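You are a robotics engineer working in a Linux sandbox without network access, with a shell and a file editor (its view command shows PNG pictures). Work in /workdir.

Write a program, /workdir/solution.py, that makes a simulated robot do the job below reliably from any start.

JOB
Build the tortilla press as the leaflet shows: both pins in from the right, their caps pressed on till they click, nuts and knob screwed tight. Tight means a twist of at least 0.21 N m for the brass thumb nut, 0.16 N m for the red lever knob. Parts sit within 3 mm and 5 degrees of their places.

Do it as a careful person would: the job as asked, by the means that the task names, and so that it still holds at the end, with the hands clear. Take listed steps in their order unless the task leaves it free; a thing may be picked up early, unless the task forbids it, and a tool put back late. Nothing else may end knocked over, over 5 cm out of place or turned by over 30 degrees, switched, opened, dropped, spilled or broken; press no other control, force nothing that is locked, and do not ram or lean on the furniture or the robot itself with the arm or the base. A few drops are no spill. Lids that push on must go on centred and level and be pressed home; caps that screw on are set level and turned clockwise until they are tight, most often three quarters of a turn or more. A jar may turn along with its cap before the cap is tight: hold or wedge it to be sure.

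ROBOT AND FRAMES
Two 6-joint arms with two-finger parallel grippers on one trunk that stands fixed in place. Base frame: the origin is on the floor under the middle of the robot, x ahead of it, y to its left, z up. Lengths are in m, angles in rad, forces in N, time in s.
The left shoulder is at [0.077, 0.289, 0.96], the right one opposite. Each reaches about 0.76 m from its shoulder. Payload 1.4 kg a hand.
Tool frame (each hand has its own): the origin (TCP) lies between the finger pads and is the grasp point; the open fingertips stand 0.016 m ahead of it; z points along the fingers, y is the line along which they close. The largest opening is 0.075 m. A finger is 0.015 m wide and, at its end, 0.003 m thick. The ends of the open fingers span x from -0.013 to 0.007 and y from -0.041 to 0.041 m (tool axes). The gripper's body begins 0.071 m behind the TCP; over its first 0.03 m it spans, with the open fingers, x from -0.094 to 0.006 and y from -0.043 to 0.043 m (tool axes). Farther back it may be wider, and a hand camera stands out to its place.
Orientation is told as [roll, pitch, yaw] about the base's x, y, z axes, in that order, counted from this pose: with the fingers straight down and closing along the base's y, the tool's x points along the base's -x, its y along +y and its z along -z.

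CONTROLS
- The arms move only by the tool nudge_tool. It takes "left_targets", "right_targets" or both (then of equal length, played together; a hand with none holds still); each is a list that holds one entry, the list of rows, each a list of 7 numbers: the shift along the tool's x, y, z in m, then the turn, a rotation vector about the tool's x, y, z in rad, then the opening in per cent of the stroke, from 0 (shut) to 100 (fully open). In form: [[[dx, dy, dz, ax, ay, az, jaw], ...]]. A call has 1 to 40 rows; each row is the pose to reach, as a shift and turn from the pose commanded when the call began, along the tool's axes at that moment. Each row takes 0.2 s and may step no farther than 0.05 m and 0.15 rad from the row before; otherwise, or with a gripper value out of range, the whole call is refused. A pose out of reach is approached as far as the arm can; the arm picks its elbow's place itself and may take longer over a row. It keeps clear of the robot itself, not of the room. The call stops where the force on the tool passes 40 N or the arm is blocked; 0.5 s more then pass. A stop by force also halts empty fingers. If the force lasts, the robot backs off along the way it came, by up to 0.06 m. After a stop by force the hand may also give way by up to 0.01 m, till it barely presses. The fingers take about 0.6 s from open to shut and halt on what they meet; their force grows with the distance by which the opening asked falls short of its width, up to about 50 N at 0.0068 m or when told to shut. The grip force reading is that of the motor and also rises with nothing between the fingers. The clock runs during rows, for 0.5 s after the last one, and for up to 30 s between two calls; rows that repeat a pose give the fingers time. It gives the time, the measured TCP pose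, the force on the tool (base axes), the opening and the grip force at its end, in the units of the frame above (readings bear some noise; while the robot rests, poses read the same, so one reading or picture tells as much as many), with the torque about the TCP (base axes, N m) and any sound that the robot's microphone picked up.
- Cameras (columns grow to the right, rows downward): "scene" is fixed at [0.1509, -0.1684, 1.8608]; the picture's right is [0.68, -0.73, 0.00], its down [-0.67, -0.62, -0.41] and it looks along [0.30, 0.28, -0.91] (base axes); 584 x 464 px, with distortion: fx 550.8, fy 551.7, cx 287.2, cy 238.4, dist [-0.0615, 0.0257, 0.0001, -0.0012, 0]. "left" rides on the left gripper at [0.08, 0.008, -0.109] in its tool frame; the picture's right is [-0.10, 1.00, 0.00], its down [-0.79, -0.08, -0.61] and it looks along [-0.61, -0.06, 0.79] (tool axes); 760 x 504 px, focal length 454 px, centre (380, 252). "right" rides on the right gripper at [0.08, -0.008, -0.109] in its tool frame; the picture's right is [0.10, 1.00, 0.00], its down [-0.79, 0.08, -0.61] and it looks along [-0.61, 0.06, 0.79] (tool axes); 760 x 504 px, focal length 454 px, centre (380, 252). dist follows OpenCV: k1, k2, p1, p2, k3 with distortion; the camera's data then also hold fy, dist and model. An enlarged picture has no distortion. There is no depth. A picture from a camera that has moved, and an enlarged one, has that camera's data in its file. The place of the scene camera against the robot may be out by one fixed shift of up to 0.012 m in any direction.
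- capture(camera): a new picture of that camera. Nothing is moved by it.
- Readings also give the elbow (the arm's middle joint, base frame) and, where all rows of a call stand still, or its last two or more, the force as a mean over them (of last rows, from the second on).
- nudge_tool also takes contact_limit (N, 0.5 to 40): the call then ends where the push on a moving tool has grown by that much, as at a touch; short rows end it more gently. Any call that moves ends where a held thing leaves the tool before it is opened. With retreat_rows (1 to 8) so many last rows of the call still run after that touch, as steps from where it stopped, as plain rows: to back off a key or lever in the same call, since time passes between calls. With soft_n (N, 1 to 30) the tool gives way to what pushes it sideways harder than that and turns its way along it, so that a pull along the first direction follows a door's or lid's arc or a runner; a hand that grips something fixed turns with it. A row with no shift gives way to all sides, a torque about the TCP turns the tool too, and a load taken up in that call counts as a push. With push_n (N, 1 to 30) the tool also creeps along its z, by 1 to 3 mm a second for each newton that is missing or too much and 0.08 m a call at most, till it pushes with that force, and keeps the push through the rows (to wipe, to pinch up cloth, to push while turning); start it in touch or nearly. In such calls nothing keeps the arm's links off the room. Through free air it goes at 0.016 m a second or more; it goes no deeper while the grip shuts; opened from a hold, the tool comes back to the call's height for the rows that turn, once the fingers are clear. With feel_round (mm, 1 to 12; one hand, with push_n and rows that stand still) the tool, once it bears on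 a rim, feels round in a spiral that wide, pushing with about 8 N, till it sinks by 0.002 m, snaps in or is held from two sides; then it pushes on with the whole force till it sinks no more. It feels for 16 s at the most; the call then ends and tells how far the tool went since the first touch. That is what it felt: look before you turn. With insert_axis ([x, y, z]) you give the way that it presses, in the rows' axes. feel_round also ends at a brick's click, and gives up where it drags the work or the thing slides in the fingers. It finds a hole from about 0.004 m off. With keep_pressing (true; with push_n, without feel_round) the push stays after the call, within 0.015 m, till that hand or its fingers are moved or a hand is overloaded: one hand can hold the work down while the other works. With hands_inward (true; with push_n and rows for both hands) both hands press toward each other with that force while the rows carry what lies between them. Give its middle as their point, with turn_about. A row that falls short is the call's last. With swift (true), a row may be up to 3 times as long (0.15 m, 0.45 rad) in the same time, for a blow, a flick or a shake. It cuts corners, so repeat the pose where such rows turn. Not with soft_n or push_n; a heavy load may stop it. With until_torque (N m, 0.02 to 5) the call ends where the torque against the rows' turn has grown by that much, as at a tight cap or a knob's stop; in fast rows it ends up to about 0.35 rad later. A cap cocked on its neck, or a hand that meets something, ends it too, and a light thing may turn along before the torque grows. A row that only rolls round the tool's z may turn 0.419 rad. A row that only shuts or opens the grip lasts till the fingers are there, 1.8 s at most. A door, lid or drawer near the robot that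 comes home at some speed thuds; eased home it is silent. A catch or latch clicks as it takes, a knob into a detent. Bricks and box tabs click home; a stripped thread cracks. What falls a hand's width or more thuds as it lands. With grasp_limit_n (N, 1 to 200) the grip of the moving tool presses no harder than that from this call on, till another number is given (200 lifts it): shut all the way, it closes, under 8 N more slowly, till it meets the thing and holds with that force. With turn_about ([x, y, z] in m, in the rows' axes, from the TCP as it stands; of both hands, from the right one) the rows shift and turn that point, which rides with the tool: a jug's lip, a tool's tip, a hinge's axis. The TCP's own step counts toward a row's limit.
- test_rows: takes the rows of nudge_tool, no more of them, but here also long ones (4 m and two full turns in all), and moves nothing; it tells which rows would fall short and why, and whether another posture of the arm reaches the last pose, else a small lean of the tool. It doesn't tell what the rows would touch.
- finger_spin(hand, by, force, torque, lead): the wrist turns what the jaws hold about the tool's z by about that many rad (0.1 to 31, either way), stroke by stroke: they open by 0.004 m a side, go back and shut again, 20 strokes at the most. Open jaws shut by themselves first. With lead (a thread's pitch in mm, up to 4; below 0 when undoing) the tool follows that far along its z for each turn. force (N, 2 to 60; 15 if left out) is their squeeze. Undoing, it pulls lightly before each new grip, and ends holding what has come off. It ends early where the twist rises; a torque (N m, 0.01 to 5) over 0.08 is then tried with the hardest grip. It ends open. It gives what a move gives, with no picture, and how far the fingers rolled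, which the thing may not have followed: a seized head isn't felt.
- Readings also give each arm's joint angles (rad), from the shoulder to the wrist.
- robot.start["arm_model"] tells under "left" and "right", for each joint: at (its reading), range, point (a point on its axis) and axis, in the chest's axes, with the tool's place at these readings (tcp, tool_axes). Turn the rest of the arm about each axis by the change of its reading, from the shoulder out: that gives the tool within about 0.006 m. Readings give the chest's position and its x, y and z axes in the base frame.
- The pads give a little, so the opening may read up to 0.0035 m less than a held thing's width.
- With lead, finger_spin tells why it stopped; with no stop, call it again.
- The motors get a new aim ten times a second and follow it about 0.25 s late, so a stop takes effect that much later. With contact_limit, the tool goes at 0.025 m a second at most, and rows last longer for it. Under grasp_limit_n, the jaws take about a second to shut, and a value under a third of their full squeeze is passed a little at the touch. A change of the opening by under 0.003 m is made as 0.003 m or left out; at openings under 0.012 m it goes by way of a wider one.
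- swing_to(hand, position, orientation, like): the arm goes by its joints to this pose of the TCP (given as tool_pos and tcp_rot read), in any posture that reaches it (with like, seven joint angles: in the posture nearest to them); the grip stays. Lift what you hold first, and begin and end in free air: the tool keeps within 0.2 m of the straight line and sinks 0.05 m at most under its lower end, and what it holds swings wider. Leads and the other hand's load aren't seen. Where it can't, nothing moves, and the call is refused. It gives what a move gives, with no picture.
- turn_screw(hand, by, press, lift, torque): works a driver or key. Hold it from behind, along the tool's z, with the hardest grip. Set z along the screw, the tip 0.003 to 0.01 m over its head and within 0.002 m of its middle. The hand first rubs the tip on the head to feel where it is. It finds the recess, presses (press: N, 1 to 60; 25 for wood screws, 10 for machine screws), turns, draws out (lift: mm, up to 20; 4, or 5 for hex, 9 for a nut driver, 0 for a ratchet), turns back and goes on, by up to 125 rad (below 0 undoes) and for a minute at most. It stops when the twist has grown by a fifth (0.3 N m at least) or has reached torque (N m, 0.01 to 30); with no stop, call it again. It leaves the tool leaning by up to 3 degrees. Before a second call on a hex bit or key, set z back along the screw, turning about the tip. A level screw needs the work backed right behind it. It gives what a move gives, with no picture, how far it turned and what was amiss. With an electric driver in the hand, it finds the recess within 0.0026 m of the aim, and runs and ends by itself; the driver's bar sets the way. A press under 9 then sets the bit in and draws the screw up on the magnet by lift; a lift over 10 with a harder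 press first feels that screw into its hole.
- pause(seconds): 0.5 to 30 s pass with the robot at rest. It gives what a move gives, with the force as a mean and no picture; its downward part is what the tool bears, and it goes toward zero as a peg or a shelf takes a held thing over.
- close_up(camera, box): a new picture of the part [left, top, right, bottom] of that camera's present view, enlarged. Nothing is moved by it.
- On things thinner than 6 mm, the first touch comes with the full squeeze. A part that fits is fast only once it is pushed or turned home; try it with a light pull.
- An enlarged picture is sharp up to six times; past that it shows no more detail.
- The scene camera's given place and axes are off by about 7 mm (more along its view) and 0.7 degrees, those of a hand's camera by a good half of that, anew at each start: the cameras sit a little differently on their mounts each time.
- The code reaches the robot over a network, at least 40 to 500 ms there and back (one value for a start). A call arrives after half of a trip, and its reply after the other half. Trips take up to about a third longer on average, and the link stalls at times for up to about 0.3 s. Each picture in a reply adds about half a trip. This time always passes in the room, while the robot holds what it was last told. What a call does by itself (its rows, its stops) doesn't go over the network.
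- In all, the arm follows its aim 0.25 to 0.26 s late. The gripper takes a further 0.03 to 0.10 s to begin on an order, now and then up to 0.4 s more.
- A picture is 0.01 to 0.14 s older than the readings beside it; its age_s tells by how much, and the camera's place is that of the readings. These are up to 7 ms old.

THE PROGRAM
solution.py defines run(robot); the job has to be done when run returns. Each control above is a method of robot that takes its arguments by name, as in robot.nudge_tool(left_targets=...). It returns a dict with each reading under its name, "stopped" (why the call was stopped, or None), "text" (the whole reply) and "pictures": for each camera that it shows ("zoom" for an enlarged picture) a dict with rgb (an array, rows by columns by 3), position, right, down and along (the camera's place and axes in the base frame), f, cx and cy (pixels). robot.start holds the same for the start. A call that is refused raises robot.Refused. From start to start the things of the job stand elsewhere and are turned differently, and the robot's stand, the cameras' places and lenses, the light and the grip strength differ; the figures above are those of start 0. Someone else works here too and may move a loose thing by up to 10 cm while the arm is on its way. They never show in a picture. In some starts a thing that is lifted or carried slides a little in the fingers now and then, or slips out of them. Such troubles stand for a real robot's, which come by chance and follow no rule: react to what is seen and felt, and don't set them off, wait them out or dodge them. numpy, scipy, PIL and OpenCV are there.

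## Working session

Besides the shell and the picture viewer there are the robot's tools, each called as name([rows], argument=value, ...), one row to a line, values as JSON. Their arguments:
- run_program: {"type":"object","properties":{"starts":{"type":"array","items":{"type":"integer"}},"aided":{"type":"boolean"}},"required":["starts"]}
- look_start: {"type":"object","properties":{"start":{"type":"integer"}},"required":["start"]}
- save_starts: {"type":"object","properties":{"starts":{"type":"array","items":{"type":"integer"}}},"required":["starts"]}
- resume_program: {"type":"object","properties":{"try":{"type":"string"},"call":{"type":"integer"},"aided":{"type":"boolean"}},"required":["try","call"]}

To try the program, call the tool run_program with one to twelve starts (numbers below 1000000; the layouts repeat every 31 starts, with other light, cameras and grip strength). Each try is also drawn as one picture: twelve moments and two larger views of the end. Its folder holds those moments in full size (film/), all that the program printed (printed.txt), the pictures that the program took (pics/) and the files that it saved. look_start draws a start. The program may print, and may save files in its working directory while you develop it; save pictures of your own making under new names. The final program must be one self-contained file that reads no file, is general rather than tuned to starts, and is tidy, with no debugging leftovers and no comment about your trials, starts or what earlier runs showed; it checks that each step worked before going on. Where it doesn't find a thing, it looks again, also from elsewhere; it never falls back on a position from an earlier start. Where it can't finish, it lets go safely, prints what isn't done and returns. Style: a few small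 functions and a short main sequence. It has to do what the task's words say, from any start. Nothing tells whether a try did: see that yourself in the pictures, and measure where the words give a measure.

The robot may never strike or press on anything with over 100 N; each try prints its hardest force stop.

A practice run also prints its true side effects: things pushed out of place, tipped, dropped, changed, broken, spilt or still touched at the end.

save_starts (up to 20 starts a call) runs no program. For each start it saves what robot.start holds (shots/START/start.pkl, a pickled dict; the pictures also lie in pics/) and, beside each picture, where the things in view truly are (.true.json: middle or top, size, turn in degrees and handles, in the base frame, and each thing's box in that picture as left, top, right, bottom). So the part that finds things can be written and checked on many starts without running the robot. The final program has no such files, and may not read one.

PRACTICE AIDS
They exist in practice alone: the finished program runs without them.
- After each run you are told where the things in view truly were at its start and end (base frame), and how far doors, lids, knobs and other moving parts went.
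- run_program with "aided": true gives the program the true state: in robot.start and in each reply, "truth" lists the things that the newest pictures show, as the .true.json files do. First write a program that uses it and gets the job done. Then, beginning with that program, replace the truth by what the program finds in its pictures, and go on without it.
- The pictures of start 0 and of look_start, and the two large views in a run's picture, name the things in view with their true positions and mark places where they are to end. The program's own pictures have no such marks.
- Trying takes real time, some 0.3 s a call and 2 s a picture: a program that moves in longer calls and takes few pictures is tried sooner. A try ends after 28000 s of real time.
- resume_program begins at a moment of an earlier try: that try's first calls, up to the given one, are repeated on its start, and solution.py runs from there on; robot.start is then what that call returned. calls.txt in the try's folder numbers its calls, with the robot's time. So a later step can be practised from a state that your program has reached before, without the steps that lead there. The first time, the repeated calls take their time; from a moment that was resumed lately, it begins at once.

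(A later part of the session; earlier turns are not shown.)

View /workdir/runs/015_start4/film.png

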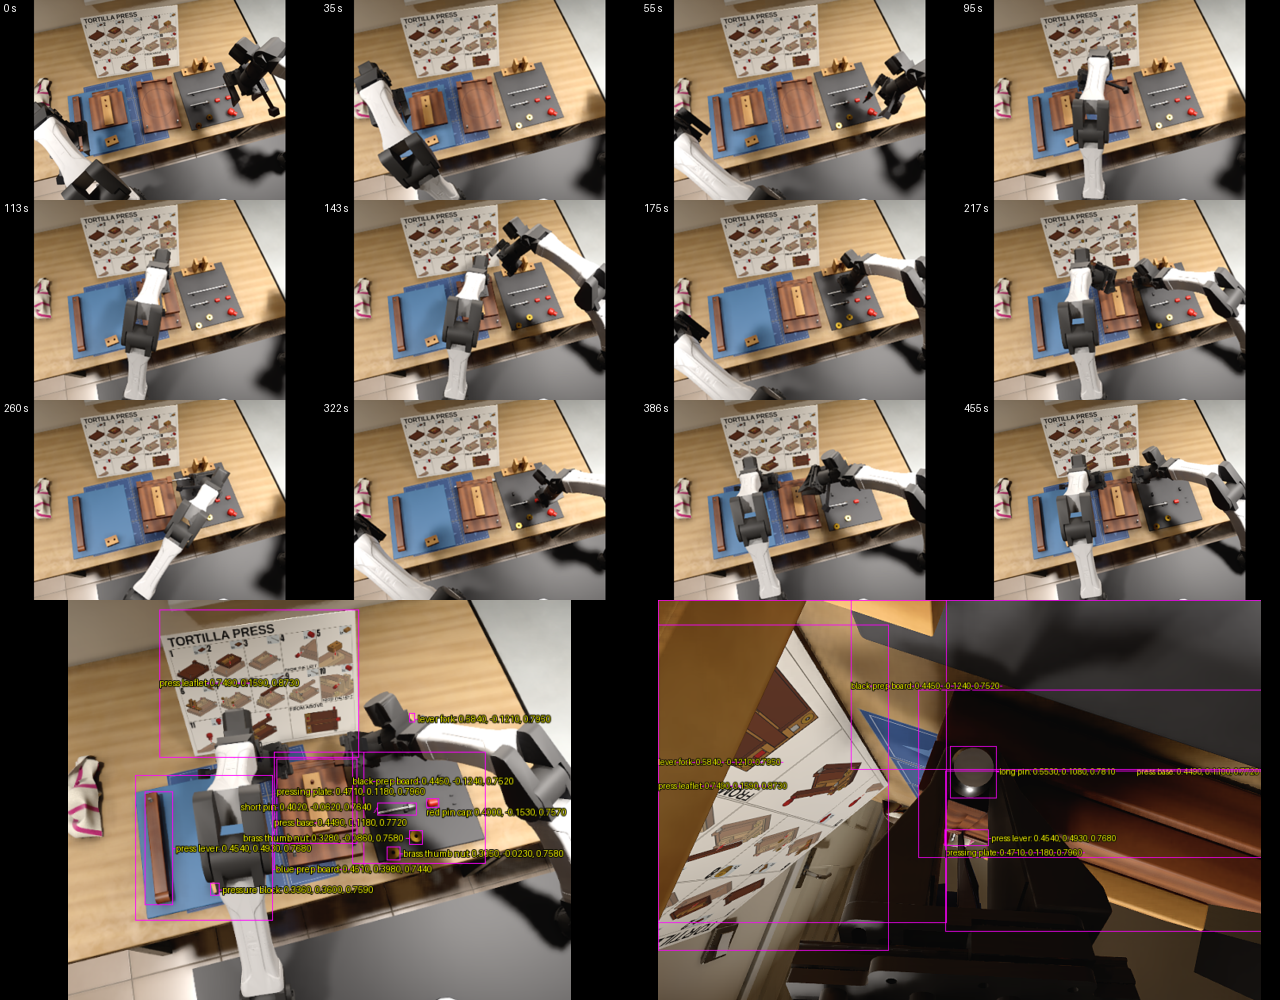

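```bash
cd /workdir; ls; wc -l src/*.py
```

```text
build.py
cmds.py
cp.py
dev.py
ed.py
exp_fine.py
exp_survey.py
lib.py
mont.py
old
ov.py
params.json
pics
runs
shots
show.py
solution.py
src
start0
tfind.py
tfind2.py
tl.py
tp.sh
tpaint.py
tplan.py
tr.sh
ttrack.py
   99 src/a_geom.py
   67 src/b_kin.py
  144 src/c_shape.py
   90 src/d_parts.py
  247 src/e_view.py
  204 src/f_arm.py
  147 src/g_plan.py
  115 src/h_cell.py
  123 src/i_find.py
  181 src/j_hand.py
  167 src/k_join.py
   32 src/l_main.py
 1616 total
```

```bash
cd /workdir; cat src/a_geom.py src/b_kin.py src/c_shape.py src/d_parts.py
```

```text
"""Builds the tortilla press with two soft arms, guided by the cameras on their hands.

Models of the parts are fitted to the edges in each picture. One Kalman filter holds the poses of the
parts together with the errors of the arms and cameras. Grasps, regrasps and paths are planned on it.
"""
from itertools import product

import cv2
import numpy as np
from scipy.linalg import block_diag
from scipy.spatial import ConvexHull
from scipy.spatial.transform import Rotation

X, Y, Z = np.eye(3)
MM, DEG = .001, np.pi / 180
BOTH = (-1, 1)
TABLE, BOARD = .74, .748
RANDOM = np.random.default_rng(0)


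class Trouble(Exception):
    """A step did not work out."""


# ---------------------------------------------------------------- poses

def norm(v):
    return np.linalg.norm(v, axis=-1)


def dot(a, b):
    return (a * b).sum(-1, keepdims=True)


def unit(v):
    return v / np.maximum(norm(v), 1e-12)[..., None]


def wrap(angle):
    return (angle + np.pi) % (2 * np.pi) - np.pi


def pose(shift=(0, 0, 0), turn=(0, 0, 0)):
    T = np.eye(4)
    T[:3, :3] = cv2.Rodrigues(np.array(turn, float))[0]
    T[:3, 3] = shift
    return T


def frame(origin, y, z):
    """The pose at origin with this z axis and, as nearly as may be, this y axis."""
    z = unit(np.array(z, float))
    x = unit(np.cross(y, z))
    T = np.tile(np.eye(4), x.shape[:-1] + (1, 1))
    T[..., :3, :] = np.stack(np.broadcast_arrays(x, np.cross(z, x), z, origin), axis=-1)
    return T


def spin(axis, angles, about=(0, 0, 0)):
    """The turn about an axis through a point, for each of the angles."""
    K = np.zeros((4, 4))
    K[:3] = np.c_[np.cross(np.eye(3), axis), np.cross(about, axis)]
    angles = np.asarray(angles)[..., None, None]
    return np.eye(4) + np.sin(angles) * K + (1 - np.cos(angles)) * (K @ K)


def inv(T):
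    return np.linalg.inv(T)


def place(T, points):
    points = np.asarray(points)
    return points @ T[..., :3, :3].swapaxes(-1, -2) + (T[..., None, :3, 3] if points.ndim > 1 else T[..., :3, 3])


def twist(T):
    return np.r_[T[:3, 3], Rotation.from_matrix(T[:3, :3]).as_rotvec()]


def nudged(T, change):
    return T @ pose(change[:3], change[3:])


def line(A, B, steps):
    return np.array([nudged(A, twist(inv(A) @ B) * k / steps) for k in range(1, steps + 1)])


def adjoint(T):
    R = T[:3, :3]
    return np.block([[R, np.cross(np.eye(3), T[:3, 3]) @ R], [0 * R, R]])


def spread(shift, turn):
    """The covariance of a pose, from standard deviations in mm and degrees."""
    return np.diag(np.r_[np.broadcast_to(shift, 3) * MM, np.broadcast_to(turn, 3) * DEG] ** 2)


DOWN = frame([0, 0, 0], Y, -Z)


# ---------------------------------------------------------------- arm kinematics
# Joint angles count from the posture with the upper arm upright and the tool straight down.

SHOULDER = {"left": np.array([.06, .3, .96]), "right": np.array([.06, -.3, .96])}
MOUNT = {"left": pose([.08, .008, -.109], [-.49679, -.54725, 1.60224]),
         "right": pose([.08, -.008, -.109], [-.53427, -.48408, 1.41584])}
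POINTS = np.array([[0, 0, 0], [.02, 0, 0], [.02, 0, .264], [.265, 0, .324], [.265, 0, .25], [.265, 0, .2147]])
AXES = np.array([Z, Y, Y, Y, X, Z])
LIMITS = np.array([[-2.5, 2.5], [-1.536, 2.059], [-1.08, 1.483], [-3.107, -.035], [-1.536, 1.536], [-2.059, 2.059]])
TOOL = pose([.221, 0, .0837]) @ DOWN
WRIST = place(inv(TOOL), POINTS[4])
MASSES = [0, 1.2, .9, .45, .4, .7]
CENTRES = np.array([[0, 0, 0], [.02, 0, .13], [.14, 0, .31], [.28, 0, .29], [.265, 0, .24], [.265, 0, .17]])
STIFFNESS = np.array([370, 370, 370, 14, 14, 13.])
FRICTION = np.array([.7, 1.5, 1, 5, 3.5, 3.5]) * 1e-3


def links(side, q):
    """The motion of each of the six links away from the rest posture."""
    chain = [pose(SHOULDER[side])]
    for j in range(6):
        chain.append(chain[-1] @ spin(AXES[j], q[..., j], POINTS[j]))
    return chain[1:]


def tool_pose(side, q):
    return links(side, q)[5] @ TOOL


def joint_twists(side, q):
    """For each joint, how it moves the tool: shift at the base's origin, then turn."""
    chain = links(side, q)
    axes = np.stack([T[..., :3, :3] @ axis for T, axis in zip(chain, AXES)], axis=-2)
    points = np.stack([place(T, point) for T, point in zip(chain, POINTS)], axis=-2)
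    return np.concatenate([np.cross(points, axes), axes], axis=-1)


def wrench(point, force):
    return np.concatenate(np.broadcast_arrays(force, np.cross(point, force)), axis=-1)


def own_torques(side, q):
    """The torque that the arm's own weight puts on each joint."""
    weights = [wrench(place(T, c), -9.81 * m * Z) for T, c, m in zip(links(side, q), CENTRES, MASSES)]
    return (joint_twists(side, q) * np.cumsum(weights[::-1], axis=0)[::-1]).sum(1)


def joints_for(side, T):
    """The elbow-up joint angles for tool poses; those out of reach give a stretched elbow."""
    x, y, z = np.moveaxis(place(T, WRIST) - SHOULDER[side], -1, 0)
    q1 = np.arctan2(y, x)
    R = spin(Z, -q1) @ T @ DOWN
    pitch = np.arctan2(R[..., 0, 2], R[..., 2, 2])
    r, h = np.hypot(x, y) - .02 + .074 * np.sin(pitch), z + .074 * np.cos(pitch)
    upper, fore = .264, np.hypot(.245, .06)
    bend = np.arccos(np.clip((r * r + h * h - upper ** 2 - fore ** 2) / (2 * upper * fore), -1, 1))
    q2 = np.arctan2(r, h) - np.arctan2(fore * np.sin(bend), upper + fore * np.cos(bend))
    q3 = bend - np.arctan2(.245, .06)
    q5, q6 = -np.arcsin(np.clip(R[..., 1, 2], -1, 1)), np.arctan2(R[..., 1, 0], R[..., 1, 1])
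    return np.stack([q1, q2, q3, wrap(pitch - q2 - q3), q5, q6], axis=-1)


def room(q):
    """How far the joints stay from the nearest limit."""
    return np.minimum(q - LIMITS[:, 0], LIMITS[:, 1] - q).min(-1)


# ---------------------------------------------------------------- shapes, their outlines and what they hide

class Shape:
    """Boxes (low, high, bevel), rods (axis, end, lengths, radii, bevel), other convex solids (corners),
    rims of holes or drawn rings (axis, middle, radius, facing) and plain edges (from, to), all in mm."""

    def __init__(self, boxes=(), rods=(), hulls=(), rings=(), edges=(), grain=8):
        solids = [list(product(*zip(low, high))) for low, high, _ in boxes]
        solids += [rod_corners(*rod[:4]) for rod in rods] + list(hulls)
        solids = [ConvexHull(np.array(corners) * MM) for corners in solids]
        self.solids = [solid.points for solid in solids]
        self.planes = [np.unique(solid.equations.round(7), axis=0) for solid in solids]
        self.slack = [(.3 * part[-1] + .3) * MM for part in (*boxes, *rods)] + [-MM] * len(hulls)
        self.corners = np.concatenate(self.solids + [np.array(ends) * MM for ends in edges])
        self.middle = (self.corners.min(0) + self.corners.max(0)) / 2
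        self.radius = norm(self.corners - self.middle).max()
        self.skin = np.concatenate([surface(solid, grain * MM) for solid in solids] or [self.corners])
        rows = [row for box in boxes for row in box_edges(*box)] + [row for rod in rods for row in rod_edges(*rod)]
        rows += [circle(k, middle, r, [facing, 0], [facing, 0]) for k, middle, r, facing in rings]
        rows += [flank(*np.array(ends), 0, 0, 1) for ends in edges]
        if rows:
            self.at, self.along, self.n1, self.n2, self.bevel, self.flank = map(np.concatenate, zip(*rows))
            self.weight = np.concatenate([np.full(len(row[0]), len(row[0]) ** -.7) for row in rows])

    def outline(self, eye):
        """Points, directions and weights of the edges that show to the eye; short edges tell the most."""
        view = unit(eye - self.at)
        faces = (dot(self.n1, view) > .04).astype(int) + (dot(self.n2, view) > .04)
        across, out = unit(np.cross(self.along, view)), unit(self.n1 + self.n2)
        way = np.where(faces == 2, out, across * np.sign(dot(across, out)))
        keep = (faces == 1) | (faces == 2) & (abs(dot(self.n1, self.n2) - .75) > .249)
        toward, (slope, rest) = np.cross(across, self.along), np.split(self.n1[:, :2], 2, axis=1)
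        share = -slope * dot(self.along, view) / (dot(toward, view) + 1e-9)
        rim = slope * self.along + share * toward + np.sqrt(abs(rest ** 2 - share ** 2)) * self.flank * across
        keep = np.where(self.flank, abs(share) < rest, keep)[:, 0]
        at, along = self.at + np.where(self.flank, rim, way) * self.bevel, np.where(self.flank, np.cross(rim, view), self.along)
        return at[keep], along[keep], self.weight[keep]

    def hides(self, points, eye):
        """Which of the points lie behind this shape."""
        hidden = np.zeros(len(points), bool)
        for planes, slack in zip(self.planes, self.slack):
            a = planes[:, :3] @ points.T + planes[:, 3:] + slack
            b = planes[:, :3] @ eye[:, None] + planes[:, 3:] + slack
            t = a / (a - b + 1e-12)
            hidden |= np.where(a > b, t, 0).max(0, initial=0) < np.where(a < b, t, 1).min(0, initial=1)
        return hidden

    def distance(self, points):
        """About how far each point lies outside the shape."""
        return np.min([(planes[:, :3] @ points.T + planes[:, 3:]).max(0) for planes in self.planes], axis=0)


def surface(solid, step):
    points = []
    for corners in solid.points[solid.simplices]:
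        n = int(norm(corners - np.roll(corners, 1, 0)).max() / step * 1.5) + 1
        shares = np.array([(i, j, n - i - j) for i in range(n + 1) for j in range(n + 1 - i)]) / n
        points.append(shares @ corners)
    points = np.concatenate([solid.points, *points])
    return points[np.unique(np.round(points / step), axis=0, return_index=True)[1]]


def rod_corners(k, end, lengths, radii):
    profile = np.outer(np.r_[0, lengths], np.eye(3)[k]) + np.outer(radii, np.eye(3)[k - 1])
    return place(spin(np.eye(3)[k], np.arange(16) * np.pi / 8), profile).reshape(-1, 3) + end


def stations(low, high, step=3):
    n = max(3, round((high - low) / step))
    return low + (np.arange(n) + .5) * (high - low) / n


def edge_row(at, along, n1, n2, bevel, side=0):
    """Points on the axis of an edge's rounding, and the faces that meet there."""
    vectors = [np.broadcast_to(v, at.shape) for v in (along, n1, n2)]
    return [at * MM, *vectors, np.ones((len(at), 1)) * bevel * MM, np.full((len(at), 1), side)]


def flank(a, b, first, last, side):
    """One side of the outline of a cone between two points, with its first and last radius."""
    slope, rest = normal = unit(np.array([first - last, norm(b - a)]))
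    shares = stations(0, norm(b - a) / rest, 1.5)[:, None] * rest / norm(b - a)
    radii = (first + (last - first) * shares) / rest
    return edge_row(a + (b - a) * shares - unit(b - a) * slope * radii, unit(b - a), [*normal, 0], X, radii, side)


def box_edges(low, high, bevel):
    ends = np.array([low, high], float) + [[bevel], [-bevel]]
    for k, a, b in np.ndindex(3, 2, 2):
        along, u, v = np.roll(np.eye(3), -k, axis=0)
        at = np.outer(stations(*ends[:, k]), along) + ends[a] * u + ends[b] * v
        yield edge_row(at, along, u * (2 * a - 1), v * (2 * b - 1), bevel)


def circle(k, middle, r, first, second, bevel=0):
    """A round edge between two faces, whose normals are given along the axis and away from it."""
    axis, u, v = np.roll(np.eye(3), -k, axis=0)
    angles = stations(0, 2 * np.pi, min(3 / r, .2))
    radial = np.outer(np.cos(angles), u) + np.outer(np.sin(angles), v)
    n1, n2 = (along * axis + away * radial for along, away in (first, second))
    return edge_row(middle + radial * r - (n1 + n2) / (1 + dot(n1, n2)) * bevel, np.cross(axis, radial), n1, n2, bevel)


def rod_edges(k, end, lengths, radii, bevel):
    lengths, radii = np.broadcast_arrays(np.r_[0, lengths], radii)
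    middles = end + np.outer(lengths, np.eye(3)[k])
    normals = unit(np.r_[[[-1, 0]], np.c_[-np.diff(radii), np.diff(lengths)], [[1, 0]]])
    return ([circle(k, *corner, bevel) for corner in zip(middles, radii, normals, normals[1:])]
            + [flank(*cone, side) for cone in zip(middles, middles[1:], radii, radii[1:]) for side in BOTH])


def finger(s):
    tip, waist, root = ([(6.5, 0, z), (6.5, s * thick, z), (front, 0, z), (front, s * thick / 2, z)]
                        for z, front, thick in ((15, -5.5, 1.9), (-13.5, -30, 6.5), (-52, -65, 22)))
    shape = Shape(hulls=[tip + waist, waist + root, list(product((-96, 7), (0, s * 22), (-72, -52)))], grain=6)
    shape.skin = shape.skin[RANDOM.random(len(shape.skin)) < .035 / norm(shape.skin - TIP * Z + 1e-9) - .1]
    return shape


def finger_edges(s):
    back = [(6.36, s * 1.89, 13), (6.52, s * 6.46, -13.46), (6.88, s * 22.13, -51.69)]
    return Shape(edges=[back[:2], back[1:], [(-6.12, s * -.85, 13.07), (-51.03, s * 1.78, -36.92)]])


TIP = .015
FINGER, FINGER_EDGES = ({s: make(s) for s in BOTH} for make in (finger, finger_edges))
PALM = Shape([((-96, -48, -90), (7, 48, -71), 0)], [(2, (-44, 0, -200), 112, 31, 0)], grain=18)
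LENS = Shape([((64, -24, -126), (96, 24, -93), 0)], grain=14,
             hulls=[[*product((-20,), (-12, 12), (-175, -135)), *product((80,), (-18, 18), (-130, -108))]])
LIMBS = {1: Shape(rods=[(2, (20, 0, -30), 335, 48, 0)], grain=35),
         2: Shape(hulls=[[*rod_corners(0, (-20, 0, 264), 40, 46), *rod_corners(0, (265, 0, 324), 40, 42)]], grain=35),
         3: Shape([((230, -42, 215), (305, 42, 360), 0)], grain=30)}


def hand_solids(T, width):
    return [(LENS, T), (PALM, T)] + [(FINGER[s], T @ pose(s * width / 2 * Y)) for s in BOTH]


def arm_solids(side, q, width):
    chain = links(side, q)
    return hand_solids(chain[5] @ TOOL, width) + [(shape, chain[j]) for j, shape in LIMBS.items()]


# ---------------------------------------------------------------- the parts
# Sizes in mm. Each part goes into its place along its own -z; on the press, x points to the hinge, y to the left.

class Kind:
    def __init__(self, shape, paint, mass=0., sites=(), rests=(np.eye(4),), entry=0, lead=(0, 0, 0), turns=1,
                 two_ways=False):
        """A site is a point to grip, the axis to close along, the width there and an extra cost. The entry is how far from its
        place the part first meets its mate, and the lead where. It looks the same in so many turns about z."""
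        self.shape, self.paint, self.mass, self.rests = shape, np.array(paint), mass, rests
        self.entry, self.lead, self.is_round = entry * MM, np.array(lead) * MM, turns == ROUND
        self.two_ways = two_ways
        self.likes = spin(Z, np.arange(turns) * 2 * np.pi / turns)
        cloud = RANDOM.uniform(shape.corners.min(0), shape.corners.max(0), (6000, 3))
        inside = cloud[shape.distance(cloud) < 0]
        self.centre = inside.mean(0) * [not self.is_round, not self.is_round, 1]
        self.core = inside[shape.distance(inside) < -.0015][:40]
        self.grasps = [grasp for site in sites for grasp in grasps_at(self, *site)]


class Grasp:
    def __init__(self, tool, width, cost):
        self.tool, self.width, self.cost = tool, width, cost
        self.opening = min(width + .016, .075)


def grasps_at(kind, point, axis, width, cost=0):
    """Tool poses in the part's frame, for each lean of the fingers and each depth of their bite."""
    site = frame(np.array(point) * MM, axis, Z)
    patch = place(site, list(product(np.linspace(-.012, .012, 9) * (not kind.is_round), [0], np.linspace(-.012, .012, 25))))
    patch = patch[kind.shape.distance(patch + axis * (width / 2 - 2) * MM) < 0]
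    for lean, flip, bite in product(range(15, 150, 15) if kind.is_round else range(-60, 75, 15), (0, np.pi), (0, 4, 7, 11, 15)):
        tool = site @ spin(Y, lean * DEG) @ spin(Z, flip) @ DOWN @ pose((bite * MM - TIP) * Z)
        x, _, z = place(inv(tool), patch).T
        touch = np.mean((z < TIP - MM) & (x < .0055) & (x > .9 * (z - TIP) - .0045))
        hand = np.concatenate([place(T, shape.skin) for shape, T in hand_solids(tool, (width + 8) * MM)])
        if touch > .12 and kind.shape.distance(hand).min() > .0015:
            yield Grasp(tool, width * MM, cost + .12 / touch + 1.5 * np.exp(-bite / 4) + 4 * norm(site[:2, 3] - kind.centre[:2]))


def lying(height, tilt=90):
    return pose([0, 0, height * MM], Y * tilt * DEG)


def pin(length, mass, site):
    shape = Shape(rods=[(2, (0, 0, 0), 15.8, 9.3, .6), (2, (0, 0, -length), (4, length + 1), (2.3, 3.9, 3.9), 0)])
    return Kind(shape, STEEL, mass, [site], [lying(9.3, 90 - 5.4 / length / DEG)],
                length, (0, 0, -length), ROUND, True)


ROUND = 24
DARK, LIGHT, STEEL, RED, BRASS = (.55, .42), (.47, .8), (.1, .12), (1.35, .18), (.35, 1.4)
BASE = Kind(Shape(
    [((-132, -85, 0), (111.8, 85, 30.3), 2), ((107.4, -63, 29), (114.9, 63, 41.8), .5),
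     ((83.2, 62, 29), (114.9, 85, 54), .5), ((83.2, -85, 29), (114.9, -62, 54), .5)],
    [(2, (-110, 68 * s, 29), 34.5, 3.9, 0) for s in BOTH],
    rings=[(1, (95, y * s, 42.1), 4.6, out * s) for s in BOTH for y, out in ((85, 1), (62, -1))]
    + [(2, (-110, 68 * s, 64.2), 3, 1) for s in BOTH] + [(2, (0, 0, 30.3), 70, 1)]), DARK)
PLATE = Kind(Shape(
    [((-79.5, -80, 0), (80.1, 80, 22), 1.5), ((-75.1, -20, 19), (65.4, 20, 39.8), 1.5),
     ((77, -61.1, 2.7), (88, 61.1, 20.7), .3)],
    [(1, (95, -61.1, 12.1), 122.2, 11.5, .3)] + [(2, (x, 0, 39), 12.2, 3.85, 0) for x in (12.1, 40.1)],
    rings=[(1, (95, 61.1 * s, 12.1), 4.4, s) for s in BOTH] + [(2, (x, 0, 52.2), 2.8, 1) for x in (12.1, 40.1)]),
    DARK, .45, [((8, 0, 31), Y, 40), ((26.1, 0, 47), X, 35.7, 5)], entry=23, lead=(95, 0, 0))
BLOCK = Kind(Shape([((-27, -18, 0), (27, 18, 21.7), .5)], rings=[(2, (14 * s, 0, 21.7), 4.7, 1) for s in BOTH]),
             LIGHT, .03, [((0, 0, 11), Y, 36), ((0, 0, 11), X, 54)], entry=12.4, turns=2)
FORK = Kind(Shape(
    [((-20, -85, 0), (20, 85, 12), .5), ((4.7, -17, 11), (17.8, 17, 61.8), .5),
     ((-17.8, 15.8, 11), (17.8, 30, 93.2), .5), ((-17.8, -30, 11), (17.8, -15.8, 93.2), .5)],
    rings=[(1, (0, y * s, 75.5), 4.6, out * s) for s in BOTH for y, out in ((30, 1), (15.8, -1))]
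    + [(2, (0, 68 * s, 12), 4.7, 1) for s in BOTH]),
    LIGHT, .12, [((0, 0, 80), Y, 60)] + [((0, 23 * s, 80), X, 35.6) for s in BOTH], entry=34, two_ways=True)
LEVER = Kind(Shape(
    [((7.8, -14.8, -12.1), (249.6, 14.8, 12.1), 1.5)],
    [(1, (0, -14.8, 0), 29.6, 12.9, .3), (2, (228.7, 0, 11), 14.5, 3.9, 0)],
    rings=[(1, (0, 14.8 * s, 0), 4.5, s) for s in BOTH] + [(2, (228.7, 0, 26.2), 3, 1)]),
    DARK, .12, [((x, 0, 0), Y, 29.6) for x in (120, 85, 155)], [pose(Z * .0125)], entry=31, two_ways=True)
LONG_PIN, SHORT_PIN = pin(184.7, .1, ((0, 0, -60), Y, 7.8)), pin(74.5, .06, ((0, 0, 8), Y, 18.6))
CAP = Kind(Shape(rods=[(2, (0, 0, 0), (19.1, 22.1), (9, 9, 5.9), 0)], rings=[(2, (0, 0, 0), 4.2, -1)]),
           RED, .005, [((0, 0, 11), Y, 18)], [lying(9), np.eye(4)], entry=14.6, turns=ROUND, two_ways=True)
NUT = Kind(Shape(rods=[(2, (0, 0, 0), 9, 8.9, .3), (2, (0, 0, 8), 12.2, 13.8, .3)],
                 rings=[(2, (0, 0, 20.2), 4.2, 1), (2, (0, 0, 0), 4.2, -1)]),
           BRASS, .05, [((0, 0, 14), Y, 27.4)], [np.eye(4), lying(13.4), lying(20.2, 180)], entry=22, turns=ROUND)
KNOB = Kind(Shape(rods=[(2, (0, 0, 0), 17, 10, .3), (2, (0, 0, 15), (6, 20, 26), (10, 17, 17, 11), 0)],
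                  rings=[(2, (0, 0, 0), 4.2, -1)]),
            RED, .03, [((0, 0, 27), Y, 34)], [lying(18.8, 95), np.eye(4)], entry=14, turns=ROUND)

HEAD_GRASPS = SHORT_PIN.grasps
CRADLES = {kind: Shape(rods=[(2, (0, 0, z - 5), 10, 9, 0) for z in at])
           for kind, at in ((LONG_PIN, (-12, -160)), (SHORT_PIN, (-12, -55)), (CAP, (10,)))}
```

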